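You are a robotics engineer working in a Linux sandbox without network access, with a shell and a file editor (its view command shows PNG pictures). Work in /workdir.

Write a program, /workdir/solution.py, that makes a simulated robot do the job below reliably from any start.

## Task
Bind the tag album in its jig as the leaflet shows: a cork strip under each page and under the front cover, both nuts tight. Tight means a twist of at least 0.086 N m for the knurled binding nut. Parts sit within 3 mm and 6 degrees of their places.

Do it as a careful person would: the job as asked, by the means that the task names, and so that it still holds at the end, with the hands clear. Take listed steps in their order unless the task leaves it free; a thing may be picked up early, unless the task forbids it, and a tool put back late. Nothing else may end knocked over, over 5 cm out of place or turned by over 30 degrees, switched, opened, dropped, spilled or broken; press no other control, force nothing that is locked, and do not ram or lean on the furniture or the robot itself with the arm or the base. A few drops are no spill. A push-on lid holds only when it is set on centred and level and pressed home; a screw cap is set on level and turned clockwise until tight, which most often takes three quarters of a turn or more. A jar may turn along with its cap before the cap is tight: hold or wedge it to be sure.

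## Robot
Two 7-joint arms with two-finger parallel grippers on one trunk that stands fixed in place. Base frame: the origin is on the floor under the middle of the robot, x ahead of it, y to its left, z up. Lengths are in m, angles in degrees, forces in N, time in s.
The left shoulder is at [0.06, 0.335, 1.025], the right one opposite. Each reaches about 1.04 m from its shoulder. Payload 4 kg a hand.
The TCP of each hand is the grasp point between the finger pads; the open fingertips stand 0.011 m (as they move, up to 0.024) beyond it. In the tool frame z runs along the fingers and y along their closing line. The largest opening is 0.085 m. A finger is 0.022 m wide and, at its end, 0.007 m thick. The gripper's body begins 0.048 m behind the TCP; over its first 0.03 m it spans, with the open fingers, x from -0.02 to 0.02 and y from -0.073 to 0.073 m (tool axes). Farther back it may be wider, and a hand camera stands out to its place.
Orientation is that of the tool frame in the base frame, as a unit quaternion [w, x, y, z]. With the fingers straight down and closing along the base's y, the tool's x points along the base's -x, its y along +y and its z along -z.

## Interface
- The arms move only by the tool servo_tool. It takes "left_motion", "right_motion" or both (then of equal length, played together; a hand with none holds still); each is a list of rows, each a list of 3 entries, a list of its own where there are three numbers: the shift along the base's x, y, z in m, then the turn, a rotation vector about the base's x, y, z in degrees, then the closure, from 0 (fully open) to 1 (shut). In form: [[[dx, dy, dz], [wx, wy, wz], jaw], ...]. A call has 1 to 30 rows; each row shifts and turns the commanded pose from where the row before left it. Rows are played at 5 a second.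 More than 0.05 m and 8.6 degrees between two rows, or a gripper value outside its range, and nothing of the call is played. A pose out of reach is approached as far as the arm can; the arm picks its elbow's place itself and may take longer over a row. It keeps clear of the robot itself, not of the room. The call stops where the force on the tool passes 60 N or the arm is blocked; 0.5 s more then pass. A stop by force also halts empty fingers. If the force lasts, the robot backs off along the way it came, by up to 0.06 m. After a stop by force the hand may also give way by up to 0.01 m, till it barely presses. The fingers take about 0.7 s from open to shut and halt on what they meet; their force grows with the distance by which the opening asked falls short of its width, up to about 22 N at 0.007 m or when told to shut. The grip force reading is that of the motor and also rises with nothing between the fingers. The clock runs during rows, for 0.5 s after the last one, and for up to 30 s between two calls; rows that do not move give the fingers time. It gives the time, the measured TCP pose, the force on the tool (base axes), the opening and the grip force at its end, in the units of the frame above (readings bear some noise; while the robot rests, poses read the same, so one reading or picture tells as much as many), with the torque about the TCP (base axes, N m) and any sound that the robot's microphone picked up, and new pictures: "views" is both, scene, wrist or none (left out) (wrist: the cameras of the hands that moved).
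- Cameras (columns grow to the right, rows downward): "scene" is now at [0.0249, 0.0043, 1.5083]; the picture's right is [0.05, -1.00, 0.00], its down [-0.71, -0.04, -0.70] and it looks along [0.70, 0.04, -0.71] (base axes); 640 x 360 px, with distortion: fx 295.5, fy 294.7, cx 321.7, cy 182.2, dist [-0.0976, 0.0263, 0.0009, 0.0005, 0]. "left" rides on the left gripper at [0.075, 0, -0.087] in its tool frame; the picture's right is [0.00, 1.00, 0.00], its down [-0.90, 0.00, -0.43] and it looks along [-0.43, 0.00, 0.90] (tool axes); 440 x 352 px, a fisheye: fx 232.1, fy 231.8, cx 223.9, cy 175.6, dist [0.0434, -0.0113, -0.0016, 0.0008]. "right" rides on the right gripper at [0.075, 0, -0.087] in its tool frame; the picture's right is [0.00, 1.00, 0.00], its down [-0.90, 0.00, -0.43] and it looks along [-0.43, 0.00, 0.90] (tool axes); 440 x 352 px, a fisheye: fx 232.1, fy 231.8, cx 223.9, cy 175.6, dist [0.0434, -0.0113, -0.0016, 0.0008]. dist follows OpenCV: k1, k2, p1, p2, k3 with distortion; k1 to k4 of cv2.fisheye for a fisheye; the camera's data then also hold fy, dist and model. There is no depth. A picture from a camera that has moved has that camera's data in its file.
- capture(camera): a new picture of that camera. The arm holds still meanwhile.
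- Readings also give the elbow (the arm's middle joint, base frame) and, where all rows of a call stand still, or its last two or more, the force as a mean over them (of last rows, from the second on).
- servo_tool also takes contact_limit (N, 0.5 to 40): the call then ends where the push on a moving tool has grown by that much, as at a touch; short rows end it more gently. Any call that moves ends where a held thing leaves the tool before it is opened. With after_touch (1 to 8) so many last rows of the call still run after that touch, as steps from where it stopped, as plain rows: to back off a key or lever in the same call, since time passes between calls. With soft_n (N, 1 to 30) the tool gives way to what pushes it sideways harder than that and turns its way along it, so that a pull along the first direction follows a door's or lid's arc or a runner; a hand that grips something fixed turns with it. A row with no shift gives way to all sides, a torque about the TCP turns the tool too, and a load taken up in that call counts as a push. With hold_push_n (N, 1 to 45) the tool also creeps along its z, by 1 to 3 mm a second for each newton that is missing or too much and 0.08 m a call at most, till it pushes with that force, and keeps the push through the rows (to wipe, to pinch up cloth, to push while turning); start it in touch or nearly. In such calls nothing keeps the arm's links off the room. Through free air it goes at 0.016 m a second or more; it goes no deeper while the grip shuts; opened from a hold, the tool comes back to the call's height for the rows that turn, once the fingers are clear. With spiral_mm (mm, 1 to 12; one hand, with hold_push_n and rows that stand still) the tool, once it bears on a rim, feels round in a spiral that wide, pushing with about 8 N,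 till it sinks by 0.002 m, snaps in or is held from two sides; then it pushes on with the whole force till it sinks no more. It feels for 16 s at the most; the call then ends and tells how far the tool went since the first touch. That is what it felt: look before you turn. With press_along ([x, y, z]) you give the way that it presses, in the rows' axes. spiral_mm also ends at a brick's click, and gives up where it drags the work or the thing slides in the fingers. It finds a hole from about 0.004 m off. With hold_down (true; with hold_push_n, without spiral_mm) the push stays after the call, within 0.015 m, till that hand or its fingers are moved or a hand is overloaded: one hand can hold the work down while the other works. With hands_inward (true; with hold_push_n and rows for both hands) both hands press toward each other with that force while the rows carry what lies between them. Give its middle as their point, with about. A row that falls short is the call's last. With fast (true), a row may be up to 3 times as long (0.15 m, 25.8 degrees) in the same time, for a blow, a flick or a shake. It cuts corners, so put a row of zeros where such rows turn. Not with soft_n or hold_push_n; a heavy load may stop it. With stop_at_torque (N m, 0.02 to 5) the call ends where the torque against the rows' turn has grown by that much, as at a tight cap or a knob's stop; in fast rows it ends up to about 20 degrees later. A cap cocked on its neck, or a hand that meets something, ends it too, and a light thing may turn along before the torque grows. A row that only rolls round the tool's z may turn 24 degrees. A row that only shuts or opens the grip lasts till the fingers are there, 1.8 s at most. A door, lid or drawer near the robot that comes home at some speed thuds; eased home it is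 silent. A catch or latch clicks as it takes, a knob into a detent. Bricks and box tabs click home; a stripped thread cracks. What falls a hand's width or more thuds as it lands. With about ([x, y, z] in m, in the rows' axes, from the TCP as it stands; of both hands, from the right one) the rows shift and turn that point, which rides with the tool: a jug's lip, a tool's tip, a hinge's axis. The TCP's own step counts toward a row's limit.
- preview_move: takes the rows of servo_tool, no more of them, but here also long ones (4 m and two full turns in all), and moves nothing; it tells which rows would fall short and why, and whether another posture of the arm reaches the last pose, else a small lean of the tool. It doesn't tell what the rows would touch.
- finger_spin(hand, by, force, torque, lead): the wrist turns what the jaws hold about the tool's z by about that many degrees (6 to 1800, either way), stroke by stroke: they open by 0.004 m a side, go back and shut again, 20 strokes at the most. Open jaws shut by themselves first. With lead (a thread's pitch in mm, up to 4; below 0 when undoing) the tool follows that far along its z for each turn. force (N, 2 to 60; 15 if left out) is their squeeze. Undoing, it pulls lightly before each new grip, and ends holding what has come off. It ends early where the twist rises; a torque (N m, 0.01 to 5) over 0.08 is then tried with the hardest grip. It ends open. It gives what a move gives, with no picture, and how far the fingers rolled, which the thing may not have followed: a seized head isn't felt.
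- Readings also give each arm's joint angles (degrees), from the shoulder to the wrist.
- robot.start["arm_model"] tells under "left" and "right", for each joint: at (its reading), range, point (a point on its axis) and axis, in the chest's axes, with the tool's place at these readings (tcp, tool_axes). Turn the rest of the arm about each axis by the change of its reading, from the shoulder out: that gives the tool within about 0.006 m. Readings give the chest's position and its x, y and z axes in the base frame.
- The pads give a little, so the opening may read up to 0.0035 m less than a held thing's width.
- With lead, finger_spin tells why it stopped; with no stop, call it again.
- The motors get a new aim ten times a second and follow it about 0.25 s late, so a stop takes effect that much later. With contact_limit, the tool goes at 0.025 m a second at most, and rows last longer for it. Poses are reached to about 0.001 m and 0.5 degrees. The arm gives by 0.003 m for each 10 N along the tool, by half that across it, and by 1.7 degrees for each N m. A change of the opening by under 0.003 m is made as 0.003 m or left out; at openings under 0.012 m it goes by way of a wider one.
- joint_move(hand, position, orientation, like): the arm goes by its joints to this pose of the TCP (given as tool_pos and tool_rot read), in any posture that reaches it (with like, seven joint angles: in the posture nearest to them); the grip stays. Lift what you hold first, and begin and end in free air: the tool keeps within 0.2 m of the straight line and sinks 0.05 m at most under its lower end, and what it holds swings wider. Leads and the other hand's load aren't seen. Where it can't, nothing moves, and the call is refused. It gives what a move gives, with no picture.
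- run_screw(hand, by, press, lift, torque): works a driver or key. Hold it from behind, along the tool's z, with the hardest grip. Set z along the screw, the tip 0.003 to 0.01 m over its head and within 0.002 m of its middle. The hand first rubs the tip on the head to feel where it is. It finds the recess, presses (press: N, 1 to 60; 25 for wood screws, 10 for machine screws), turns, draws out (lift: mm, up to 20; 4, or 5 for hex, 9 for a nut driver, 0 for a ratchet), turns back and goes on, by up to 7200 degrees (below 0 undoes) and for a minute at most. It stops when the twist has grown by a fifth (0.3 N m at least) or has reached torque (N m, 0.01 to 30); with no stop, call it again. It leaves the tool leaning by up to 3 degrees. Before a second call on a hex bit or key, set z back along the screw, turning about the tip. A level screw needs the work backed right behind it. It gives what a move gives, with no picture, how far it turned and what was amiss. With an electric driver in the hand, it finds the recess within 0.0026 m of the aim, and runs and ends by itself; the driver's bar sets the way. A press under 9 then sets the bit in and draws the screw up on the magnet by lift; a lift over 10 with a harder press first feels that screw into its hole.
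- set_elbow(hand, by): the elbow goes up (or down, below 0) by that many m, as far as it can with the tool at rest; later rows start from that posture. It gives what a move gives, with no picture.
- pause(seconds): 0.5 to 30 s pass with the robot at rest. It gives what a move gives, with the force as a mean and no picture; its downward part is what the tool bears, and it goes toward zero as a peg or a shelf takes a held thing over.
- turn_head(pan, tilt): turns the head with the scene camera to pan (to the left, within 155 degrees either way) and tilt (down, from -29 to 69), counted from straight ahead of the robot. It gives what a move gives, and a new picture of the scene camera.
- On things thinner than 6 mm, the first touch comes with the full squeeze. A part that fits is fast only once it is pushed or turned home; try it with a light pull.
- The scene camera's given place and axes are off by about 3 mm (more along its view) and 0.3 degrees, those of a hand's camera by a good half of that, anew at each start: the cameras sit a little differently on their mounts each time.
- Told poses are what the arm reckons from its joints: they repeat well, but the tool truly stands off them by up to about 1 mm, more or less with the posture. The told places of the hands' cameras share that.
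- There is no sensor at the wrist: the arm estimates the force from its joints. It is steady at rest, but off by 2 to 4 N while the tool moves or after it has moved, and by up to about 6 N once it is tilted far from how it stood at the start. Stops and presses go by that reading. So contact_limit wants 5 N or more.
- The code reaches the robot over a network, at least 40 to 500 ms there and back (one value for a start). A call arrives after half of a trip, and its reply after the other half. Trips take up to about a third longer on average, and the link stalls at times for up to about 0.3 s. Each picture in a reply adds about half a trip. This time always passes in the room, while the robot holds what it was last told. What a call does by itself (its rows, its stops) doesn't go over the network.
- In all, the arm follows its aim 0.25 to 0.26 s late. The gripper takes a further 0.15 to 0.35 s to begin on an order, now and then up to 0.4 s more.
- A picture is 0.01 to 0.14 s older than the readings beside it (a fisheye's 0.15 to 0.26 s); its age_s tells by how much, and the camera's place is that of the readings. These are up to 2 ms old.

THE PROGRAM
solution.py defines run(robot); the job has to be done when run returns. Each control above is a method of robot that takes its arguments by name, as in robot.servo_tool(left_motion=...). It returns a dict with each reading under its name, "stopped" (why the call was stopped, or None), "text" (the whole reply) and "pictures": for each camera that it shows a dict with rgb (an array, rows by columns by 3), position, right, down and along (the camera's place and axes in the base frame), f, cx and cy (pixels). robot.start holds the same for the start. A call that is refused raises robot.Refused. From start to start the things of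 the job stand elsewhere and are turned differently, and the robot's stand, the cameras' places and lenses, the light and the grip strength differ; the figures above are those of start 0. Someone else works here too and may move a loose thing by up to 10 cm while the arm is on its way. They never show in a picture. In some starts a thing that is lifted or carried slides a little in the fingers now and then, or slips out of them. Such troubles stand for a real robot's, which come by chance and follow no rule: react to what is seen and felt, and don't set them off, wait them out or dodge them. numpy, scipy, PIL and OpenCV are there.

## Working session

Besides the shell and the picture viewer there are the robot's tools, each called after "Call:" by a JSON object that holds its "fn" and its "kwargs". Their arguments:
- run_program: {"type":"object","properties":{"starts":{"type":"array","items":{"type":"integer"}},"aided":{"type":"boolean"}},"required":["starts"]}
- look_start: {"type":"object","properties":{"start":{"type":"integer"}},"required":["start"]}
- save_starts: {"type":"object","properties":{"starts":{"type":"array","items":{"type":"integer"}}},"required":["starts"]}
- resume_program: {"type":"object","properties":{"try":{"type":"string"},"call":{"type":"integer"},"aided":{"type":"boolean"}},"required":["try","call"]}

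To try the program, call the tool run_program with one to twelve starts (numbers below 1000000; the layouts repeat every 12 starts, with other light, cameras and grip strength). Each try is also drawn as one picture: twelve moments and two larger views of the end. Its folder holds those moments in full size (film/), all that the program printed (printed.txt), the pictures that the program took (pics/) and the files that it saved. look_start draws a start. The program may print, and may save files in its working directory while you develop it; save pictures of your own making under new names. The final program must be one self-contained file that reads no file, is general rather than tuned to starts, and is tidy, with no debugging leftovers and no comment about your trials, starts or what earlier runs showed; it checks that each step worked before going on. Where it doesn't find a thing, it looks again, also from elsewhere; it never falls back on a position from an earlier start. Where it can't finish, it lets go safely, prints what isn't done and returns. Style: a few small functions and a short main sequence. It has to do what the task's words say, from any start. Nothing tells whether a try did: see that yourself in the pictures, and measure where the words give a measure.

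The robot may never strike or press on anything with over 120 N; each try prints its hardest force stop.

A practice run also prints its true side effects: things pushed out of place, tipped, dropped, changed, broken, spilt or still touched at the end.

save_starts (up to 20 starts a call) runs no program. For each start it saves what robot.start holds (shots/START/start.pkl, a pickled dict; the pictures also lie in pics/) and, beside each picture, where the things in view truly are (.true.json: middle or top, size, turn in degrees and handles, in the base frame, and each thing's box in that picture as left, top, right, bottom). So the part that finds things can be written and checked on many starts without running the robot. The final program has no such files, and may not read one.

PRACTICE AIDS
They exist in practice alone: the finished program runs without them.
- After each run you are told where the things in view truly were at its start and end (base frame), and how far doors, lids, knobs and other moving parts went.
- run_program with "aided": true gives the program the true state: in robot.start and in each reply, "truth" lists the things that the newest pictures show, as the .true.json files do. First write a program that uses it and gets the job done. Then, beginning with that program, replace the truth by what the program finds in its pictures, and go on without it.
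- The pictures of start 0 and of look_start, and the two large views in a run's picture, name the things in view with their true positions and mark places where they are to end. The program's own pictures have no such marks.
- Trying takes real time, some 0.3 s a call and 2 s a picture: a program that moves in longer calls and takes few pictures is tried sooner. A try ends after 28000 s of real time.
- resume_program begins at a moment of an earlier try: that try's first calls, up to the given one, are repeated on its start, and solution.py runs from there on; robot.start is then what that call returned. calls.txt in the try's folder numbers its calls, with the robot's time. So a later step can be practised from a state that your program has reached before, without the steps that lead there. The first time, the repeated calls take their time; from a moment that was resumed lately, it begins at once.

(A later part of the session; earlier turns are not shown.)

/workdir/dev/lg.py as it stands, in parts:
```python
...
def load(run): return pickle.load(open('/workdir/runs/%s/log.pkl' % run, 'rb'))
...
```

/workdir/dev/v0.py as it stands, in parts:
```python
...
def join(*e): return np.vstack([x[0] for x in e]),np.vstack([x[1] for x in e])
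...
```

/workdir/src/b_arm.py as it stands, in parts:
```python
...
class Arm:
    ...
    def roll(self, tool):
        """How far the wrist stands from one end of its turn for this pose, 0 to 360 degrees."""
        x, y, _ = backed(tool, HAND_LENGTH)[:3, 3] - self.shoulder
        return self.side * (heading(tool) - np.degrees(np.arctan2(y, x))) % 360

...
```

```bash
cd /workdir && sed -n 52,84p runs/013_start17/trace.txt | cut -c1-230; echo ....; sed -n 114,160p runs/013_start17/trace.txt | cut -c1-230
```

```text
#134 267s on_posts green page q0.95 None 
#134 267s on_posts back cover q0.97 [639.7 -27.1 17.5 y-89.54 t0.03] true 639 -28 17 y-90 t0
#134 267s on_posts cork strip q0.89 [659.8 -37.2 19.5 y-89.60 t0.02] true 659 -37 20 y90 t0
#138 276s close_in green page [616.4 321.5 10.0 y178.46 t0.00] true 616 321 10 y178 t0 tool [616.4 321.5 27.3 y178.46 t0.00]
#139 279s feel left False off [-1.09 0.24 1.06 | 0.11 -0.35 0.06] F [1.1, -2.2, -0.8]
#140 281s feel left False off [-0.19 0.11 0.46 | 0.11 -0.35 0.06] F [1.3, -1.4, -1.9]
#141 284s clasp gap 0.0559
#146 292s see_held q0.94 [639.1 -27.8 66.4 y-89.17 t0.39] hand [0.28 -0.16 17.41 | -0.16 0.20 -0.02] true 639 -28 67 y-89 t0
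#148 297s feel left False off [-0.56 1.16 -2.90 | -0.08 -0.21 -0.08] F [1.3, -0.6, 3.7]
#150 298s see_held q0.95 [641.1 -28.0 51.3 y-89.52 t0.14] hand [0.09 -0.10 17.53 | -0.06 0.27 -0.15] true 641 -28 52 y-89 t0
#151 305s rub off [0.75 1.27 0.61 | 0.26 -0.05 -0.13] F [0.8, -1.7, 0.0]
#152 306s feel left False off [0.04 1.07 -1.17 | 0.26 -0.05 -0.13] F [0.6, -2.0, 0.3]
#154 308s see_held q0.94 [640.8 -27.1 49.6 y-89.57 t0.16] hand [0.06 0.13 17.30 | -0.17 0.29 -0.02] true 641 -27 50 y-90 t0
#155 311s feel left False off [-0.01 1.55 -3.61 | -0.08 0.04 0.00] F [-0.7, -1.8, 4.4]
#157 312s see_held q0.93 [641.1 -27.3 42.4 y-89.56 t0.26] hand [0.09 -0.20 17.51 | -0.33 0.28 -0.03] true 641 -28 43 y-90 t0
#158 319s rub off [0.34 1.38 -0.30 | -0.01 -0.04 -0.01] F [0.9, -2.7, -0.4]
#159 320s feel left False off [0.42 1.66 -3.60 | -0.17 0.12 -0.01] F [-0.5, -0.9, 2.8]
#161 322s see_held q0.92 [641.2 -26.8 42.6 y-89.61 t0.34] hand [0.15 -0.27 17.36 | -0.48 0.44 0.01] true 641 -27 43 y-90 t0
#162 328s rub off [0.44 1.37 -0.64 | -0.16 0.12 0.04] F [1.0, -1.3, 1.0]
#163 330s feel left False off [0.32 1.54 -3.86 | -0.32 0.12 0.04] F [-0.3, -0.9, 3.7]
#165 331s see_held q0.92 [641.5 -26.9 42.8 y-89.60 t0.41] hand [0.08 -0.09 17.26 | -0.57 0.34 0.00] true 641 -27 43 y-90 t0
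#166 338s rub off [0.10 1.51 -1.07 | -0.24 0.01 0.03] F [0.5, -1.3, 0.6]
#167 339s feel left False off [0.29 1.19 -3.56 | -0.41 0.01 0.03] F [-0.9, -0.8, 3.6]
#169 341s see_held q0.92 [641.2 -27.0 42.6 y-89.59 t0.60] hand [-0.02 0.03 17.23 | -0.76 0.32 -0.01] true 641 -27 43 y-90 t0
#170 347s rub off [-0.30 1.67 -1.11 | -0.11 -0.00 0.02] F [2.1, -1.4, 0.4]
#171 348s feel left False off [-0.31 1.53 -3.99 | -0.11 -0.00 0.02] F [1.0, -1.2, 3.1]
#173 350s see_held q0.92 [641.2 -27.6 42.4 y-89.55 t0.30] hand [-0.07 0.03 17.76 | -0.94 0.25 -0.05] true 641 -28 43 y-90 t0
#174 357s rub off [0.27 1.81 -1.47 | -0.21 -0.15 -0.10] F [0.8, -1.2, 0.0]
#174 357s TROUBLE the green page does not go down the posts
#177 361s let_go 
#190 383s survey jig [639.7 -27.2 0.0 y-89.57 t0.00] fro[614 236 9 y179] pin[612 151 9 y178] cor[644 -223 6 y20] cor[659 -264 6 y20] nut[560 -125 0 y0] nut[691 92 0 y0]
#194 400s on_posts green page q0.98 [640.1 -26.9 24.9 y-89.80 t0.08] true 640 -27 25 y-90 t0
#194 400s attempt STEP add_layer ['green page'] True
....
#261 518s on_posts cork strip q0.75 None 
#261 518s on_posts pink page q0.97 [639.5 -27.9 33.1 y-89.68 t0.04] true 640 -28 33 y-90 t0
#265 526s close_in cork strip [659.7 -264.9 10.0 y20.42 t0.00] true 660 -265 10 y20 t0 tool [659.7 -264.9 34.2 y-159.58 t0.00]
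#266 530s feel right False off [0.42 -0.46 0.06 | -0.23 -0.04 -0.20] F [-1.6, -1.0, -1.4]
#267 532s feel right False off [-0.12 -0.44 0.46 | -0.23 -0.04 -0.20] F [-0.6, -0.8, 0.3]
#268 533s clasp gap 0.0149
#273 541s see_held q0.91 [658.5 -38.0 66.6 y90.13 t0.17] hand [-0.58 -0.65 25.75 | 0.08 0.15 0.03] true 659 -37 68 y90 t0
#275 545s feel right False off [-0.00 0.34 0.15 | 0.32 0.06 0.19] F [-1.2, -0.4, -1.2]
#277 546s see_held q0.96 [660.0 -37.7 48.7 y90.12 t0.19] hand [-0.56 -0.50 25.58 | -0.01 0.26 0.05] true 661 -37 50 y90 t0
#278 550s feel right True off [0.26 0.46 -2.82 | 0.07 0.18 0.20] F [-1.0, -0.8, -0.2]
#280 552s see_held q0.91 [660.1 -37.6 41.0 y90.10 t0.42] hand [-0.89 -0.40 26.41 | -0.13 -0.33 0.06] true 661 -37 43 y90 t0
#281 558s rub off [0.40 0.60 0.60 | 0.03 0.15 0.22] F [-0.3, -0.5, -1.2]
#282 559s feel right False off [0.31 0.60 -1.59 | 0.03 0.15 0.22] F [-0.3, -0.5, -0.2]
#284 560s see_held q0.89 [660.0 -37.8 41.0 y90.13 t0.91] hand [-1.40 -0.48 26.02 | -0.01 0.31 0.03] true 661 -36 42 y90 t1
#285 567s rub off [-0.00 0.78 -0.30 | 0.23 -0.09 0.03] F [-1.1, -1.8, -0.8]
#286 568s feel right False off [-0.02 0.88 -2.59 | 0.15 -0.01 0.03] F [-1.7, -1.7, 0.8]
#288 570s see_held q0.87 [660.0 -36.8 41.8 y90.32 t0.33] hand [-0.51 -0.75 25.71 | 0.08 0.23 0.01] true 661 -36 43 y90 t0
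#289 576s rub off [0.62 0.45 -0.69 | 0.00 -0.01 0.01] F [-1.3, -1.5, -0.5]
#290 577s feel right False off [0.71 1.05 -3.09 | 0.00 0.15 -0.07] F [-2.4, -1.9, 1.3]
#292 579s see_held q0.85 [660.4 -36.8 42.3 y90.44 t0.75] hand [-0.47 -0.53 25.28 | 0.11 0.83 -0.03] true 661 -36 43 y90 t0
#293 585s rub off [0.09 0.78 -1.19 | -0.05 0.34 -0.11] F [-0.3, -0.3, 0.0]
#294 586s feel right False off [-0.24 0.78 -3.33 | -0.05 0.34 -0.11] F [-0.2, -0.2, 1.3]
#296 588s see_held q0.88 [660.1 -37.8 42.0 y90.46 t0.04] hand [-0.58 -0.78 25.57 | 0.09 0.37 -0.06] true 661 -37 43 y90 t0
#297 594s rub off [0.88 1.13 -2.48 | 0.01 -0.19 -0.14] F [-1.9, 0.0, 0.5]
#297 594s TROUBLE the cork strip does not go down the posts
#300 598s let_go 
#314 623s survey jig [639.5 -27.9 0.0 y-89.68 t0.00] fro[613 236 8 y178] cor[660 -15 36 y90] nut[559 -125 0 y0] nut[690 92 0 y0]
#317 635s on_posts cork strip q0.82 [659.8 -37.6 35.2 y-89.32 t0.01] true 660 -37 36 y91 t0
#317 635s attempt STEP add_layer ['cork strip'] True
#322 646s on_posts front cover q0.52 None 
#322 646s on_posts pink page q0.93 [640.7 -26.3 32.8 y-89.58 t0.05] true 641 -27 33 y-90 t0
#322 646s on_posts cork strip q0.91 [660.5 -36.8 34.4 y-89.50 t0.02] true 660 -36 28 y90 t0
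#326 655s close_in front cover [613.9 236.4 10.0 y178.57 t0.00] true 614 236 10 y178 t0 tool [613.9 236.4 27.3 y178.57 t0.00]
#327 659s feel left False off [-0.16 0.29 0.06 | 0.00 0.23 0.06] F [1.9, -1.1, 0.0]
#328 661s feel left False off [-0.06 0.19 -0.14 | 0.00 0.34 0.06] F [2.8, -0.7, 0.0]
#329 663s clasp gap 0.0559
#334 671s see_held q0.95 [640.4 -26.6 67.1 y-89.83 t0.49] hand [-0.17 0.01 18.46 | 0.59 -0.23 -0.01] true 640 -27 67 y-90 t0
#336 676s feel left False off [0.47 -0.05 0.16 | -0.14 -0.15 -0.20] F [1.6, 0.4, -0.1]
#338 677s see_held q0.95 [640.8 -26.1 48.3 y-89.34 t0.12] hand [-0.15 0.13 18.56 | 0.77 -0.19 -0.01] true 640 -26 48 y-89 t1
#339 680s feel left False off [0.38 0.44 -1.23 | 0.12 -0.36 -0.28] F [1.2, 0.8, 3.1]
#341 682s see_held q0.90 [641.1 -26.6 41.9 y-89.37 t0.29] hand [-0.20 0.28 18.17 | 0.76 -0.04 0.01] true 641 -27 41 y-89 t1
#342 688s rub off [0.48 -0.04 1.05 | 0.19 0.04 -0.09] F [0.9, -0.7, 3.1]
#343 689s feel left False off [0.49 -0.01 -0.74 | 0.19 0.04 -0.09] F [0.9, -1.1, 3.0]
#345 690s see_held q0.93 [640.5 -26.2 41.0 y-89.38 t0.15] hand [-0.24 0.20 18.21 | 0.69 -0.16 -0.05] true 640 -26 41 y-89 t1
#351 700s on_posts front cover q0.96 [640.2 -26.0 40.8 y-89.42 t0.08] true 640 -26 41 y-89 t0
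#351 700s attempt STEP add_layer ['front cover'] True
#355 709s on_posts front cover q0.97 [640.3 -25.9 40.7 y-89.41 t0.10] true 640 -26 41 y-89 t0
```

```bash
cd /workdir && cat dev/armerr.py; python3 dev/armerr.py runs/013_start17 141 176 | cut -c1-200
```

```text
import pickle, sys, numpy as np
from scipy.spatial.transform import Rotation as R
log = pickle.load(open(sys.argv[1] + '/log.pkl', 'rb'))
lo, hi = int(sys.argv[2]), int(sys.argv[3])
prev = log[0][2]
for i, (n, kw, r) in enumerate(log[1:], 1):
    if 'left_tool_pos' not in r: continue
    if n == 'servo_tool' and lo <= i <= hi:
        a = 'left' if 'left_motion' in kw else 'right'
        rows = kw[a + '_motion']
        s = np.sum([x[0] for x in rows], 0) * 1e3
        w = np.sum([x[1] for x in rows], 0)
        d = (np.array(r[a + '_tool_pos']) - prev[a + '_tool_pos']) * 1e3
        q = lambda z: R.from_quat(np.roll(z[a + '_tool_rot'], -1))
        dw = (q(r) * q(prev).inv()).as_rotvec(degrees=True)
        np.set_printoptions(precision=2, suppress=True, linewidth=200)
        print(i, a[0], len(rows), 'ask', s, 'res', d - s, 'askw', w, 'resw', dw - w, 'CL' if 'contact_limit' in kw else '', 'STOP' if r['stopped'] else '')
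    prev = r
141 l 1 ask [0. 0. 0.] res [-0.2  0.1  0. ] askw [0 0 0] resw [ 0.11 -0.   -0.  ]  
142 l 2 ask [ 0.  0. 12.] res [-0.1  0.1 -0.4] askw [0. 0. 0.] resw [-0.11  0.    0.  ]  
143 l 3 ask [ 0.  0. 46.] res [-0.1 -0.1  0.5] askw [-0.  0. -0.] resw [ 0.11 -0.   -0.  ]  
144 l 12 ask [  23.52 -348.76   -0.25] res [-0.12 -1.24 -0.35] askw [ 0.04 -0.12 91.99] resw [-0.08 -0.33 -0.23]  
147 l 2 ask [  0.31   0.04 -12.29] res [0.99 0.16 0.69] askw [-0.18  0.18  0.03] resw [ 0.18 -0.18 -0.03]  
148 l 5 ask [-0.13  0.09 -6.46] res [ 0.63 -0.19  3.06] askw [-0.07  0.03 -0.08] resw [-0.5   0.05 -0.24] CL 
151 l 23 ask [-0.1   0.2   1.67] res [-0.    1.3  -2.17] askw [-0.07 -0.1  -0.13] resw [0.15 0.34 0.21]  
152 l 2 ask [ 0.    0.01 -1.54] res [-0.2  -0.71  0.44] askw [ 0.  0. -0.] resw [-0. -0.  0.] CL 
155 l 7 ask [-0.2   0.03 -9.73] res [ 0.6  -0.13  2.73] askw [-0.02  0.1   0.13] resw [ 0.1  -0.34 -0.13] CL 
158 l 24 ask [ 0.38 -0.04  2.37] res [-0.28  0.44 -1.97] askw [ 0.    0.17 -0.01] resw [-0.08  0.07  0.01]  
159 l 2 ask [ 0.01  0.01 -2.16] res [0.29 0.09 1.96] askw [-0.  0.  0.] resw [ 0.16 -0.16 -0.  ] CL 
162 l 23 ask [ 0.1  -0.02  2.32] res [-0.1   0.12 -1.52] askw [-0.16  0.15  0.04] resw [ 0.16  0.02 -0.04]  
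163 l 2 ask [ 0.01  0.01 -2.48] res [ 0.19 -0.11  1.88] askw [-0. -0.  0.] resw [ 0.   -0.16  0.  ] CL 
166 l 24 ask [-0.16  0.03  2.55] res [ 0.06 -0.23 -1.35] askw [ 0.1   0.09 -0.01] resw [-0.1   0.07  0.01]  
167 l 2 ask [ 0.01  0.01 -2.65] res [-0.31  0.19  1.15] askw [ 0. -0.  0.] resw [ 0.   -0.16  0.  ] CL 
170 l 23 ask [-0.08  0.09  2.42] res [ 0.48 -0.59 -1.12] askw [ 0.01  0.19 -0.01] resw [-0.02  0.29  0.01]  
171 l 2 ask [ 0.02  0.01 -2.44] res [-0.12 -0.01  1.54] askw [ 0. -0. -0.] resw [-0.  0.  0.] CL 
174 l 24 ask [0.03 0.03 2.79] res [ 0.37  0.57 -1.19] askw [ 0.07  0.18 -0.04] resw [-0.15 -0.1   0.12]  
175 l 1 ask [0. 0. 0.] res [ 0.3 -0.2  0. ] askw [0 0 0] resw [ 0.08 -0.08 -0.08]  
176 l 1 ask [ 0.  0. 20.] res [ 0.3  0.3 -1. ] askw [-0. -0.  0.] resw [ 0.  0. -0.]  
```

```bash
cd /workdir && cat > dev/cum.py <<'EOF'
import pickle, sys, numpy as np
from scipy.spatial.transform import Rotation as R
log = pickle.load(open('runs/' + sys.argv[1] + '/log.pkl', 'rb'))
a = sys.argv[2]; lo, hi = int(sys.argv[3]), int(sys.argv[4])
np.set_printoptions(precision=2, suppress=True, linewidth=200)
cmd = np.array(log[0][2][a + '_tool_pos'], float)
for i, (n, kw, r) in enumerate(log[1:], 1):
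    if 'left_tool_pos' not in r: continue
    p = np.array(r[a + '_tool_pos'])
    if n == 'servo_tool' and a + '_motion' in kw:
        rows = kw[a + '_motion']; s = np.sum([x[0] for x in rows], 0)
        cmd = cmd + s
        if r['stopped']: cmd = p.copy()
        if lo <= i <= hi: print(i, len(rows), 'ask', s * 1e3, 'at', p * 1e3, 'err', (p - cmd) * 1e3, 'F', r[a + '_ft_force'], 'CL' if 'contact_limit' in kw else '', 'STOP' if r['stopped'] else '')
    elif kw.get('hand') == a: cmd = p.copy()
    elif n == 'pause' and lo <= i <= hi and len(sys.argv) > 5: print(i, '   pause err', (p - cmd) * 1e3, 'F', r[a + '_ft_force'])
EOF
python3 dev/cum.py 013_start17 left 100 260 | cut -c1-170
```

```text
132 9 ask [  78.75 -327.8   -47.9 ] at [639.1 -27.8 884.2] err [1.87 0.52 2.2 ] F [1.5, -1.5, 0.3]  
135 1 ask [ 0.    0.   12.76] at [637.8 -28.5 895.2] err [ 0.57 -0.18  0.44] F [2.0, -0.4, 0.9]  
136 12 ask [-21.48 350.24  -6.84] at [616.5 322.2 888.4] err [0.75 0.28 0.48] F [2.8, -1.1, 1.8]  
139 9 ask [ -0.56  -0.7  -42.62] at [615.3 321.3 845.2] err [ 0.11  0.08 -0.1 ] F [1.1, -2.2, -0.8] CL 
140 5 ask [  0.   0. -18.] at [616.2 321.4 827.8] err [1.01 0.18 0.5 ] F [1.3, -1.4, -1.9] CL 
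141 1 ask [0. 0. 0.] at [616.  321.5 827.8] err [0.81 0.28 0.5 ] F [1.3, -1.4, -1.9]  
142 2 ask [ 0.  0. 12.] at [615.9 321.6 839.4] err [0.71 0.38 0.1 ] F [1.1, -2.2, -2.0]  
143 3 ask [ 0.  0. 46.] at [615.8 321.5 885.9] err [0.61 0.28 0.6 ] F [-0.7, -0.8, -1.2]  
144 12 ask [  23.52 -348.76   -0.25] at [639.2 -28.5 885.3] err [ 0.49 -0.96  0.25] F [1.9, -1.4, 1.1]  
147 2 ask [  0.31   0.04 -12.29] at [640.6 -27.9 873.2] err [ 1.57 -0.4   0.44] F [2.0, -0.8, 1.3]  
148 5 ask [-0.13  0.09 -6.46] at [641.1 -28.  869.8] err [ 2.21 -0.58  3.5 ] F [1.3, -0.6, 3.7] CL 
151 23 ask [-0.1   0.2   1.67] at [641.1 -26.5 869.3] err [2.3  0.72 1.34] F [0.8, -1.7, 0.0]  
152 2 ask [ 0.    0.01 -1.54] at [640.9 -27.2 868.2] err [2.1  0.01 1.78] F [0.6, -2.0, 0.3] CL 
155 7 ask [-0.2   0.03 -9.73] at [641.2 -27.2 860.9] err [ 2.6  -0.02  4.21] F [-0.7, -1.8, 4.4] CL 
158 24 ask [ 0.38 -0.04  2.37] at [641.4 -26.9 861.3] err [2.42 0.31 2.24] F [0.9, -2.7, -0.4]  
159 2 ask [ 0.01  0.01 -2.16] at [641.7 -26.8 861.1] err [2.71 0.41 4.2 ] F [-0.5, -0.9, 2.8] CL 
162 23 ask [ 0.1  -0.02  2.32] at [641.5 -26.8 861.8] err [2.42 0.43 2.58] F [1.0, -1.3, 1.0]  
163 2 ask [ 0.01  0.01 -2.48] at [641.7 -26.9 861.2] err [2.6  0.32 4.45] F [-0.3, -0.9, 3.7] CL 
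166 24 ask [-0.16  0.03  2.55] at [641.5 -27.1 862.3] err [2.57 0.08 3.  ] F [0.5, -1.3, 0.6]  
167 2 ask [ 0.01  0.01 -2.65] at [641.2 -26.9 860.8] err [2.26 0.28 4.15] F [-0.9, -0.8, 3.6] CL 
170 23 ask [-0.08  0.09  2.42] at [641.6 -27.4 862.1] err [ 2.74 -0.31  3.04] F [2.1, -1.4, 0.4]  
171 2 ask [ 0.02  0.01 -2.44] at [641.5 -27.4 861.2] err [ 2.62 -0.32  4.58] F [1.0, -1.2, 3.1] CL 
174 24 ask [0.03 0.03 2.79] at [641.8 -26.8 862.8] err [2.88 0.26 3.39] F [0.8, -1.2, 0.0]  
175 1 ask [0. 0. 0.] at [642.1 -27.  862.8] err [3.18 0.06 3.39] F [1.1, -1.1, 0.0]  
176 1 ask [ 0.  0. 20.] at [642.4 -26.7 881.8] err [3.48 0.36 2.39] F [2.8, 0.1, -0.2]  
177 1 ask [ 0.   0.  14.2] at [642.1 -27.2 896.3] err [ 3.18 -0.14  2.69] F [0.8, 0.3, -1.1]  
178 14 ask [-96.12  76.8  104.94] at [ 545.    48.9 1001.7] err [ 2.2  -0.84  3.15] F [0.8, -0.3, 1.3]  
181 6 ask [  0.24 220.22  -0.14] at [ 545.7  269.8 1002.5] err [ 2.65 -0.16  4.09] F [1.0, -2.5, -0.8]  
184 5 ask [ 13.88  30.04 -70.3 ] at [559.3 300.3 931.1] err [2.37 0.3  2.99] F [1.5, -1.1, -0.1]  
192 9 ask [  79.86 -327.3   -48.02] at [639.1 -28.4 884.3] err [ 2.32 -1.1   4.21] F [1.9, -0.7, 0.5]  
195 1 ask [ 0.    0.   12.74] at [639.2 -28.  895.9] err [ 2.42 -0.7   3.07] F [2.1, -0.3, 1.3]  
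196 9 ask [-79.51 327.58  35.02] at [559.4 299.  932.1] err [ 2.13 -1.28  4.25] F [2.7, -0.5, 0.4]  
228 9 ask [  79.43 -327.75  -48.22] at [638.9 -27.9 882.4] err [ 2.21 -0.44  2.77] F [0.8, -0.6, -1.0]  
231 1 ask [ 0.    0.   13.12] at [639.6 -26.9 895.5] err [2.91 0.56 2.75] F [1.0, -2.0, 0.4]  
232 12 ask [-26.91 179.66  -6.9 ] at [613.1 152.1 888.2] err [ 3.32 -0.1   2.35] F [1.3, -0.1, 1.6]  
235 9 ask [ -0.74  -0.46 -42.58] at [611.7 151.1 846.4] err [ 2.66 -0.64  3.13] F [1.7, -0.2, 1.5] CL 
236 5 ask [  0.   0. -18.] at [612.3 151.2 827.9] err [ 3.26 -0.54  2.63] F [1.9, -1.2, 0.5] CL 
237 1 ask [0. 0. 0.] at [612.3 151.1 828.3] err [ 3.26 -0.64  3.03] F [2.0, -1.1, 0.6]  
238 2 ask [ 0.  0. 12.] at [612.1 151.1 840.3] err [ 3.06 -0.64  3.03] F [2.3, -0.4, 0.4]  
239 3 ask [ 0.  0. 46.] at [612.3 151.4 886.6] err [ 3.26 -0.34  3.33] F [1.6, -1.1, -1.1]  
240 12 ask [  28.04 -178.29   -0.03] at [640.1 -26.6 885.4] err [ 3.01 -0.05  2.16] F [2.0, -1.2, -1.3]  
243 2 ask [ -0.38   0.88 -12.2 ] at [639.2 -27.4 874.2] err [ 2.49 -1.73  3.16] F [2.7, -0.4, 1.1]  
244 5 ask [ 0.09  0.29 -6.56] at [639.9 -26.3 867.4] err [ 3.1  -0.92  2.92] F [1.7, -1.0, 0.8] CL 
247 7 ask [ 0.4   0.17 -9.07] at [639.8 -26.2 858.3] err [ 2.61 -0.99  2.88] F [2.3, -1.0, 1.0] CL 
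250 3 ask [-0.14  0.08 -6.43] at [640.1 -26.4 852.4] err [ 3.05 -1.27  3.41] F [2.2, -2.5, 1.2] CL 
251 1 ask [0. 0. 0.] at [640.1 -26.4 852.6] err [ 3.05 -1.27  3.61] F [2.2, -2.4, 1.4]  
252 1 ask [ 0.  0. 20.] at [640.6 -26.8 872.3] err [ 3.55 -1.67  3.31] F [2.4, -0.7, 1.8]  
253 1 ask [ 0.  0. 24.] at [639.8 -26.4 895.3] err [ 2.75 -1.27  2.31] F [0.7, -1.3, 1.4]  
254 1 ask [  0.    -0.86 -12.86] at [639.8 -27.9 882.8] err [ 2.75 -1.91  2.67] F [2.1, 0.0, 0.0]  
257 1 ask [ 0.    0.   13.04] at [640.  -27.5 895.8] err [ 2.95 -1.51  2.63] F [1.3, -0.5, 0.0]  
258 9 ask [-79.96 327.16  35.04] at [559.  300.1 931.1] err [ 1.91 -1.07  2.89] F [2.0, 0.3, -0.4]  
```

```bash
cd /workdir && grep -l "spiral\|hold_push" dev/*.py dev/src_v1/*; cat > dev/clampfit.py <<'EOF'
import pickle, sys, numpy as np, glob
np.set_printoptions(precision=2, suppress=True, linewidth=200)
seqs = []
for d in sorted(glob.glob('runs/01[0-3]*/log.pkl')):
    log = pickle.load(open(d, 'rb'))
    for a in ('left', 'right'):
        seq = []
        for i, (n, kw, r) in enumerate(log[1:], 1):
            if 'left_tool_pos' not in r: continue
            p = np.array(r[a + '_tool_pos']) * 1e3
            if n == 'servo_tool' and a + '_motion' in kw:
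                s = np.sum([x[0] for x in kw[a + '_motion']], 0) * 1e3
                seq.append((d, i, 'stop' if r['stopped'] else 'cl' if 'contact_limit' in kw else 'mv', s, p))
            elif kw.get('hand') == a: seq.append((d, i, 'stop', None, p))
        seqs.append(seq)
pickle.dump(seqs, open('/tmp/seqs.pkl', 'wb'))
def score(model):
    out = []
    for seq in seqs:
        cmd = None; loaded = False
        for d, i, kind, s, p in seq:
            if kind == 'stop' or cmd is None: cmd = p.copy(); loaded = False; continue
            cmd = cmd + s; e = p - cmd
            if np.linalg.norm(e) > 8: cmd = p.copy(); continue
            if kind == 'mv' and np.linalg.norm(s) > 8: out.append(e)
            cmd = model(cmd, p, kind)
    out = np.array(out); return np.sqrt((out ** 2).mean(0)), len(out)
print('none', score(lambda c, p, k: c))
print('full', score(lambda c, p, k: p))
for c0 in (0.5, 1, 1.25, 1.5, 1.75, 2, 2.5, 3):
    print('clamp', c0, score(lambda c, p, k: p + (c - p) * min(1, c0 / (np.linalg.norm(c - p) + 1e-9))),
          'axis', score(lambda c, p, k: p + np.clip(c - p, -c0, c0)),
          'reset', score(lambda c, p, k: p if np.linalg.norm(c - p) > c0 else c))
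for f in (0.1, 0.2, 0.3, 0.4, 0.5, 0.6):
    print('leak', f, score(lambda c, p, k: c + f * (p - c)), 'leak CL only', score(lambda c, p, k: c + f * (p - c) * (k == 'cl')))
EOF
python3 dev/clampfit.py; ls runs/013_start17; cat runs/013_start17/printed.txt
```

```text
none (array([1.23, 1.  , 1.67]), 1264)
full (array([0.55, 0.62, 0.71]), 1264)
clamp 0.5 (array([0.5 , 0.55, 0.64]), 1264) axis (array([0.51, 0.56, 0.65]), 1264) reset (array([0.55, 0.62, 0.71]), 1264)
clamp 1 (array([0.54, 0.59, 0.68]), 1264) axis (array([0.63, 0.66, 0.74]), 1264) reset (array([0.56, 0.63, 0.72]), 1264)
clamp 1.25 (array([0.58, 0.64, 0.74]), 1264) axis (array([0.7 , 0.72, 0.81]), 1264) reset (array([0.57, 0.65, 0.72]), 1264)
clamp 1.5 (array([0.63, 0.68, 0.8 ]), 1264) axis (array([0.76, 0.77, 0.87]), 1264) reset (array([0.59, 0.67, 0.77]), 1264)
clamp 1.75 (array([0.69, 0.73, 0.85]), 1264) axis (array([0.83, 0.82, 0.93]), 1264) reset (array([0.63, 0.7 , 0.79]), 1264)
clamp 2 (array([0.74, 0.77, 0.91]), 1264) axis (array([0.89, 0.86, 0.98]), 1264) reset (array([0.64, 0.76, 0.81]), 1264)
clamp 2.5 (array([0.85, 0.84, 1.01]), 1264) axis (array([0.97, 0.92, 1.08]), 1264) reset (array([0.69, 0.77, 0.89]), 1264)
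clamp 3 (array([0.93, 0.9 , 1.09]), 1264) axis (array([1.06, 0.97, 1.16]), 1264) reset (array([0.8 , 0.83, 0.92]), 1264)
leak 0.1 (array([0.55, 0.61, 0.69]), 1264) leak CL only (array([0.8 , 0.85, 1.08]), 1264)
leak 0.2 (array([0.51, 0.55, 0.63]), 1264) leak CL only (array([0.7 , 0.79, 0.95]), 1264)
leak 0.3 (array([0.49, 0.54, 0.61]), 1264) leak CL only (array([0.66, 0.75, 0.9 ]), 1264)
leak 0.4 (array([0.49, 0.54, 0.61]), 1264) leak CL only (array([0.64, 0.73, 0.88]), 1264)
leak 0.5 (array([0.49, 0.54, 0.61]), 1264) leak CL only (array([0.63, 0.72, 0.87]), 1264)
leak 0.6 (array([0.5 , 0.55, 0.62]), 1264) leak CL only (array([0.62, 0.72, 0.87]), 1264)
calls.txt
film
film.png
log.pkl
pics
printed.txt
solution.py
trace.txt
Trouble: the green page does not go down the posts.
Trouble: the cork strip does not go down the posts.
Trouble: the nut has shifted in the fingers.
Trouble: the nut is not where it was.
Trouble: the nut has shifted in the fingers.
Trouble: the nut has shifted in the fingers.
Trouble: the nut has shifted in the fingers.
Trouble: the nut has shifted in the fingers.
Not done: tightening the right nut; tightening the left nut.
```

```bash
cd /workdir && cat > dev/clampfit2.py <<'EOF'
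import pickle, numpy as np
np.set_printoptions(precision=1, suppress=True, linewidth=200)
seqs = pickle.load(open('/tmp/seqs.pkl', 'rb'))
n = 0
for seq in seqs:
    cmd = None; E = []
    for d, i, kind, s, p in seq:
        if kind == 'stop' or cmd is None: cmd = p.copy(); E.append((i, 'stop', None, None)); continue
        cmd = cmd + s; E.append((i, kind, s, p - cmd))
    k = 4
    while k < len(E) - 6:
        before = E[k - 4:k]
        if all(b[1] != 'stop' for b in before) and E[k][1] == 'cl':
            base = np.mean([b[3] for b in before], 0)
            if np.ptp([b[3][2] for b in before]) < 1.3 and E[k][3][2] - base[2] > 1.5:
                after = []
                for e in E[k:k + 12]:
                    if e[1] == 'stop': break
                    after.append('%s%+.0f:%.1f' % (e[1][0], e[2][2], e[3][2] - base[2]))
                print(seq[0][0][5:-8], E[k][0], E[k][3] - base, ' '.join(after)); k += 8
        k += 1
EOF
python3 dev/clampfit2.py
```

```text
011_start8 402 [ 0.1 -0.2  1.7] c-4:1.7 m+2:-0.1 m+2:0.0 m-0:0.1 m-0:0.1 c-4:2.3 m+1:0.3 m+2:-0.1 m+0:0.7 m-1:0.4
011_start8 437 [ 0.5 -0.1  2.8] c-4:2.8 m+1:1.9 m+1:1.2 m+1:-0.1 m+1:-0.3 c-4:1.0 m+2:-0.3 m+1:0.0 m-0:0.3 m-0:0.6 c-4:3.2 m+1:1.9
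011_start8 451 [ 0.4 -0.5  3.1] c-4:3.1 m+1:1.7 m+1:0.5 m+1:0.3 m+0:-0.4 c-3:2.2 m+1:1.0 m+1:0.2 m+1:-0.7 m+1:-1.3 c-3:1.2 m+1:0.5
011_start8 472 [ 0.1 -0.6  2.5] c-4:2.5 m+1:1.3 m+1:0.2 m+1:0.2 m-0:0.3 c-4:2.8 m+2:1.6 m+1:0.4 m+1:-0.7 m+1:-1.0 c-4:1.8 m+1:0.4
011_start8 224 [0.4 0.1 3.1] c-5:3.1 m+2:-0.5 m+4:-0.6 m+0:-0.6 m+0:-0.2 c-6:-0.5 m-3:-0.7 m+0:-0.9 m+0:-0.4 m-0:-0.2 c-6:-0.3 c-10:1.3
011_start8 241 [-0.2  0.1  1.8] c-10:1.8 m+0:0.1 m+30:-0.6 m+14:0.2 m-14:0.7 m+13:0.7 m+35:1.0 m-48:0.5 m+14:0.8 m-5:0.5 m-30:3.2 m-14:-0.5
011_start8 362 [-0.3  0.1  2.1] c-3:2.1 m+0:1.9 m+30:0.2 m+6:-0.5 m-12:0.1 m+12:-0.9 m+36:0.8
012_start12 299 [-0.2  0.   1.8] c-4:1.8 m+4:-0.4
012_start13 351 [ 0.5 -0.2  2.4] c-4:2.4 m+4:0.1 c-4:1.1 m+0:-0.4 m+20:-0.0 m+17:0.3 m-13:0.4 m+13:0.3 m-13:-0.3 m+13:-0.4 m-5:0.0 m-34:-0.5
012_start13 122 [ 0.5 -0.1  3. ] c-6:3.0 m+6:0.3 c-6:-0.2 c-20:0.2 m+0:-0.1 m+20:-0.6 m+30:-0.6 m-13:-0.7 m+13:-0.7 m+35:-0.6 m-48:-0.6 m+13:-1.3
012_start13 212 [0.2 0.3 2.4] c-6:2.4 m+6:0.3
012_start14 391 [ 0.3 -0.3  1.9] c-4:1.9 m+4:-0.1 c-4:1.6 m+4:-0.3 c-4:2.1 m+4:-0.3 c-4:0.1 m+0:-0.8 m+20:-0.1 m+17:-0.4 m-13:-0.1 m+13:-0.5
012_start14 122 [0.1 0.8 3.5] c-6:3.5 m+6:-0.8
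012_start14 314 [-0.3 -0.1  3.6] c-6:3.6 m+6:0.2
013_start17 148 [ 1.4 -0.4  3.2] c-6:3.2 m+2:1.0 c-2:1.4 c-10:3.9 m+2:1.9 c-2:3.8 m+2:2.2 c-2:4.1 m+3:2.7 c-3:3.8 m+2:2.7 c-2:4.2
```

```bash
cd /workdir && python3 dev/cum.py 013_start17 right 259 320 | cut -c1-170; python3 dev/cum.py 013_start17 left 318 356 | cut -c1-170; sed -n 281p runs/013_start17/calls.txt | cut -c1-900; python3 - <<'EOF'
import pickle
log = pickle.load(open('/workdir/runs/013_start17/log.pkl','rb'))
print(log[281][2]['text'][:1500])
import numpy as np
print(np.round(np.array([r[0] for r in log[281][1]['right_motion']])*1e3,2))
EOF
```

```text
259 14 ask [100.12 263.18 -48.  ] at [660.5 -36.3 883.4] err [-2.97 -0.86 -1.89] F [0.4, 0.2, 0.4]  
262 1 ask [ 0.    0.   12.96] at [660.8 -36.8 896.8] err [-2.67 -1.36 -1.45] F [-0.1, -0.5, -0.4]  
263 9 ask [  -0.75 -228.14   -7.12] at [ 659.7 -263.3  889.4] err [-3.02  0.28 -1.73] F [-0.9, 0.1, 0.1]  
266 8 ask [  0.11  -0.34 -35.88] at [ 659.9 -264.3  853.3] err [-2.94 -0.37 -1.95] F [-1.6, -1.0, -1.4] CL 
267 5 ask [  0.   0. -18.] at [ 659.4 -264.5  834.9] err [-3.44 -0.57 -2.35] F [-0.6, -0.8, 0.3] CL 
268 1 ask [0. 0. 0.] at [ 659.6 -264.5  835.4] err [-3.24 -0.57 -1.85] F [-0.8, -0.6, 0.4]  
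269 2 ask [ 0.  0. 12.] at [ 659.7 -264.3  848. ] err [-3.14 -0.37 -1.25] F [-1.0, -0.1, 0.0]  
270 3 ask [ 0.  0. 46.] at [ 659.8 -264.3  893.7] err [-3.04 -0.37 -1.55] F [-0.7, -0.4, -0.2]  
271 9 ask [ -0.15 226.92  -0.13] at [659.1 -37.1 893.4] err [-3.58 -0.09 -1.72] F [-2.1, -1.7, -1.4]  
274 2 ask [  0.71   0.52 -11.45] at [660.3 -37.  881.6] err [-3.09 -0.51 -2.07] F [-1.5, -1.2, -2.0]  
275 5 ask [-0.03 -0.02 -6.43] at [660.5 -37.1 875.3] err [-2.86 -0.59 -1.94] F [-1.2, -0.4, -1.2] CL 
278 7 ask [-0.12  0.03 -9.67] at [660.5 -36.8 868.6] err [0. 0. 0.] F [-1.0, -0.8, -0.2] CL STOP
281 22 ask [-0.08  0.08 -1.05] at [660.6 -36.6 868.3] err [0.18 0.12 0.75] F [-0.3, -0.5, -1.2]  
282 1 ask [ 0.   -0.01 -0.94] at [660.6 -36.7 868.2] err [0.18 0.03 1.59] F [-0.3, -0.5, -0.2] CL 
285 23 ask [0.02 0.79 0.85] at [660.8 -36.2 869.1] err [ 0.35 -0.27  1.65] F [-1.1, -1.8, -0.8]  
286 1 ask [ 0.    0.01 -1.24] at [660.9 -36.2 868.8] err [ 0.45 -0.27  2.59] F [-1.7, -1.7, 0.8] CL 
289 23 ask [ 0.23 -0.93  1.16] at [660.7 -36.5 869.4] err [0.02 0.35 2.03] F [-1.3, -1.5, -0.5]  
290 1 ask [-0.    0.01 -1.46] at [661.3 -36.4 869. ] err [0.62 0.45 3.09] F [-2.4, -1.9, 1.3] CL 
293 23 ask [-0.23  0.19  2.06] at [660.8 -36.8 870.5] err [ 0.35 -0.14  2.53] F [-0.3, -0.3, 0.0]  
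294 2 ask [-0.    0.02 -2.5 ] at [660.8 -37.1 868.8] err [ 0.36 -0.46  3.33] F [-0.2, -0.2, 1.3] CL 
297 23 ask [ 0.26 -0.09  2.01] at [661.4 -36.1 871.3] err [0.69 0.63 3.82] F [-1.9, 0.0, 0.5]  
298 1 ask [0. 0. 0.] at [661.5 -36.2 871.1] err [0.79 0.53 3.62] F [-0.9, -0.5, -0.4]  
299 1 ask [ 0.  0. 20.] at [661.6 -36.7 891.1] err [0.89 0.03 3.62] F [-0.7, -1.1, -1.3]  
300 1 ask [0.  0.  5.1] at [661.8 -36.9 896. ] err [ 1.09 -0.17  3.42] F [-1.1, -1.1, -1.3]  
301 14 ask [-101.64 -263.26   35.04] at [ 558.7 -299.4  930.8] err [-0.37  0.59  3.18] F [-2.1, -2.7, 0.1]  
309 7 ask [-13.52 249.88  70.08] at [ 546.   -50.2 1001.2] err [ 0.45 -0.09  3.5 ] F [0.6, -1.0, -1.2]  
312 6 ask [   0.04 -219.96   -0.  ] at [ 545.5 -270.5 1001.1] err [-0.1  -0.43  3.4 ] F [0.3, -2.4, 0.7]  
315 14 ask [ 113.47  232.35 -117.98] at [659.8 -37.4 883.3] err [0.74 0.32 3.58] F [0.2, -2.6, -0.6]  
318 1 ask [ 0.    0.   12.98] at [659.1 -37.8 896.1] err [ 0.04 -0.08  3.4 ] F [-1.4, -1.7, 0.0]  
319 14 ask [ -99.5  -262.3    35.02] at [ 560.3 -298.7  931.3] err [0.73 1.31 3.58] F [-2.2, -1.0, -0.9]  
320 9 ask [  79.43 -327.74  -48.02] at [639.7 -27.5 884.7] err [ 3.12 -0.71  4.61] F [1.3, -1.0, -1.9]  
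323 1 ask [ 0.    0.   12.66] at [639.4 -27.6 896.1] err [ 2.82 -0.81  3.35] F [2.3, -0.6, 0.4]  
324 12 ask [-25.78 264.53  -7.02] at [613.6 236.5 888.8] err [ 2.8  -1.24  3.07] F [0.3, -0.4, 1.4]  
327 9 ask [  0.16  -0.34 -42.7 ] at [613.7 236.1 846.2] err [ 2.74 -1.3   3.18] F [1.9, -1.1, 0.0] CL 
328 5 ask [  0.   0. -18.] at [613.8 236.2 828.4] err [ 2.84 -1.2   3.38] F [2.8, -0.7, 0.0] CL 
329 1 ask [0. 0. 0.] at [613.9 236.2 828.8] err [ 2.94 -1.2   3.78] F [2.8, -0.8, 0.0]  
330 2 ask [ 0.  0. 12.] at [614.3 236.4 840.7] err [ 3.34 -1.    3.68] F [2.5, -0.6, 0.7]  
331 3 ask [ 0.  0. 46.] at [613.7 236.6 886.1] err [ 2.74 -0.8   3.08] F [1.5, -0.4, 1.1]  
332 12 ask [  26.65 -263.09    0.5 ] at [640.  -26.9 886.8] err [ 2.39 -1.21  3.27] F [2.0, 0.9, 0.7]  
335 2 ask [ -0.09   0.14 -12.34] at [640.4 -26.2 874. ] err [ 2.88 -0.65  2.81] F [2.1, 0.2, -0.1]  
336 5 ask [-0.01 -0.07 -6.41] at [640.3 -26.1 867.8] err [ 2.79 -0.47  3.02] F [1.6, 0.4, -0.1] CL 
339 6 ask [-0.18 -0.01 -8.1 ] at [640.6 -26.2 861.1] err [ 3.27 -0.57  4.42] F [1.2, 0.8, 3.1] CL 
342 22 ask [-0.13  0.09  0.14] at [640.  -26.  860.3] err [ 2.79 -0.46  3.48] F [0.9, -0.7, 3.1]  
343 1 ask [-0.02 -0.   -0.55] at [640.  -26.  860.2] err [ 2.81 -0.46  3.92] F [0.9, -1.1, 3.0] CL 
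346 1 ask [0. 0. 0.] at [640.5 -25.9 859.1] err [ 3.31 -0.36  2.82] F [1.6, 0.0, 1.0]  
347 1 ask [ 0.  0. 20.] at [641.1 -25.3 879.2] err [3.91 0.24 2.92] F [2.0, -1.0, -0.6]  
348 1 ask [ 0.    0.   16.59] at [640.2 -25.5 896.8] err [3.01 0.04 3.93] F [1.2, -0.9, -0.7]  
349 1 ask [  0.32  -0.56 -13.16] at [640.7 -26.6 882.9] err [ 3.2  -0.5   3.19] F [3.0, 0.0, -0.5]  
352 1 ask [ 0.    0.   13.02] at [641.3 -25.9 896. ] err [3.8  0.2  3.27] F [1.3, 0.4, -0.9]  
353 23 ask [ 19.58  30.   -13.  ] at [661.7   3.4 882.5] err [ 4.61 -0.49  2.77] F [1.2, -1.3, 1.2]  
356 1 ask [ 0.   0.  13.1] at [661.6   3.6 895. ] err [ 4.51 -0.29  2.17] F [0.9, -0.8, 0.5]  
281 557.8 s servo_tool
clock: 557.8
left_tool_pos: [0.5598, 0.2998, 0.9312]
left_tool_rot: [0.001, 0.985, 0.172, 0.001]
left_ft_force: [3.3, -0.8, -0.7]
left_moment: [0.06, 0.31, 0.09]
left_finger_gap: 0.0852
left_grip_force: 0.0
left_joint angles: [13.1, 31.8, 15.7, 86.0, -9.2, 63.4, -15.3]
left_elbow: [0.2778, 0.285, 1.3819]
right_tool_pos: [0.6606, -0.0366, 0.8683]
right_tool_rot: [-0.004, 0.706, 0.708, 0.002]
right_ft_force: [-0.3, -0.5, -1.2]
right_moment: [-0.1, 0.1, 0.13]
right_finger_gap: 0.0149
right_grip_force: 15.5
right_joint angles: [24.1, 59.2, -4.9, 42.5, 3.8, 78.4, 62.7]
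right_elbow: [0.3919, -0.187, 1.2412]
right joints allow a turn about the tool's z of: [260.0, -120.0]
chest position: [0.0, 0.0, 1.0249]
chest axes: [[1.0, 0.0, 0.0], [0.0, 1.0, 0.0], [0.0, 0.0, 1.0]]
head pan, tilt: [6.7, 48.9]
[[ 0.71  0.04 -0.11]
 [ 0.71  0.04 -0.11]
 [-0.95 -0.23 -0.04]
 [-0.95 -0.23 -0.04]
 [-0.95 -0.23 -0.04]
 [ 0.75  0.62 -0.04]
 [ 0.75  0.62 -0.04]
 [ 0.75  0.62 -0.04]
 [-0.41 -0.89 -0.04]
 [-0.41 -0.89 -0.04]
 [-0.41 -0.89 -0.04]
 [-0.02  0.97 -0.03]
 [-0.02  0.97 -0.03]
 [-0.02  0.97 -0.03]
 [ 0.45 -0.86 -0.05]
 [ 0.45 -0.86 -0.05]
 [ 0.45 -0.86 -0.05]
 [-0.78  0.58 -0.03]
 [-0.78  0.58 -0.03]
 [-0.78  0.58 -0.03]
 [ 0.69 -0.3  -0.06]
 [ 0.69 -0.3  -0.06]]
```

```bash
cd /workdir && cat > dev/roundfit.py <<'EOF'
import pickle, sys, numpy as np, glob
from scipy.spatial.transform import Rotation as R
np.set_printoptions(precision=3, suppress=True, linewidth=200)
logs = [pickle.load(open(d, 'rb')) for d in sorted(glob.glob('runs/01[0-3]*/log.pkl'))]
def score(dp, dr, leak=0.0):
    P, W = [], []
    for log in logs:
        for a in ('left', 'right'):
            cmd = None
            for i, (n, kw, r) in enumerate(log[1:], 1):
                if 'left_tool_pos' not in r: continue
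                p = np.array(r[a + '_tool_pos']); q = R.from_quat(np.roll(r[a + '_tool_rot'], -1))
                if n == 'servo_tool' and a + '_motion' in kw:
                    if r['stopped'] or cmd is None: cmd, rot = p, q; continue
                    rows = kw[a + '_motion']
                    s = np.round([x[0] for x in rows], dp).sum(0); cmd = cmd + s
                    for x in rows: rot = R.from_rotvec(np.round(x[1], dr), degrees=True) * rot
                    w = (q * rot.inv()).as_rotvec(degrees=True)
                    if np.linalg.norm(p - cmd) > .008 or np.linalg.norm(w) > 4: cmd, rot = p, q; continue
                    if 'contact_limit' not in kw and np.linalg.norm(s) > .008: P.append((p - cmd) * 1e3); W.append(w)
                    cmd = cmd + leak * (p - cmd); rot = R.from_rotvec(leak * w, degrees=True) * rot
                elif kw.get('hand') == a: cmd, rot = p, q
    return np.sqrt((np.array(P) ** 2).mean(0)), np.sqrt((np.array(W) ** 2).mean(0))
for dp, dr in ((9, 9), (5, 3), (4, 2), (4, 1), (3, 0)): print(dp, dr, score(dp, dr))
for l in (.05, .1, .2, .3): print(l, score(4, 2, l), score(4, 1, l)[1])
EOF
python3 dev/roundfit.py
```

```text
9 9 (array([1.234, 1.   , 1.667]), array([0.24 , 0.219, 0.264]))
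5 3 (array([1.197, 0.987, 1.672]), array([0.24 , 0.219, 0.265]))
4 2 (array([0.566, 0.555, 0.601]), array([0.232, 0.212, 0.259]))
4 1 (array([0.566, 0.555, 0.601]), array([0.4  , 0.352, 0.737]))
3 0 (array([2.016, 2.006, 2.459]), array([0.694, 0.84 , 1.248]))
0.05 (array([0.437, 0.488, 0.556]), array([0.191, 0.169, 0.179])) [0.277 0.234 0.454]
0.1 (array([0.418, 0.471, 0.548]), array([0.182, 0.158, 0.166])) [0.246 0.207 0.38 ]
0.2 (array([0.414, 0.464, 0.546]), array([0.176, 0.152, 0.158])) [0.22  0.188 0.326]
0.3 (array([0.42 , 0.469, 0.551]), array([0.174, 0.15 , 0.156])) [0.209 0.181 0.303]
```

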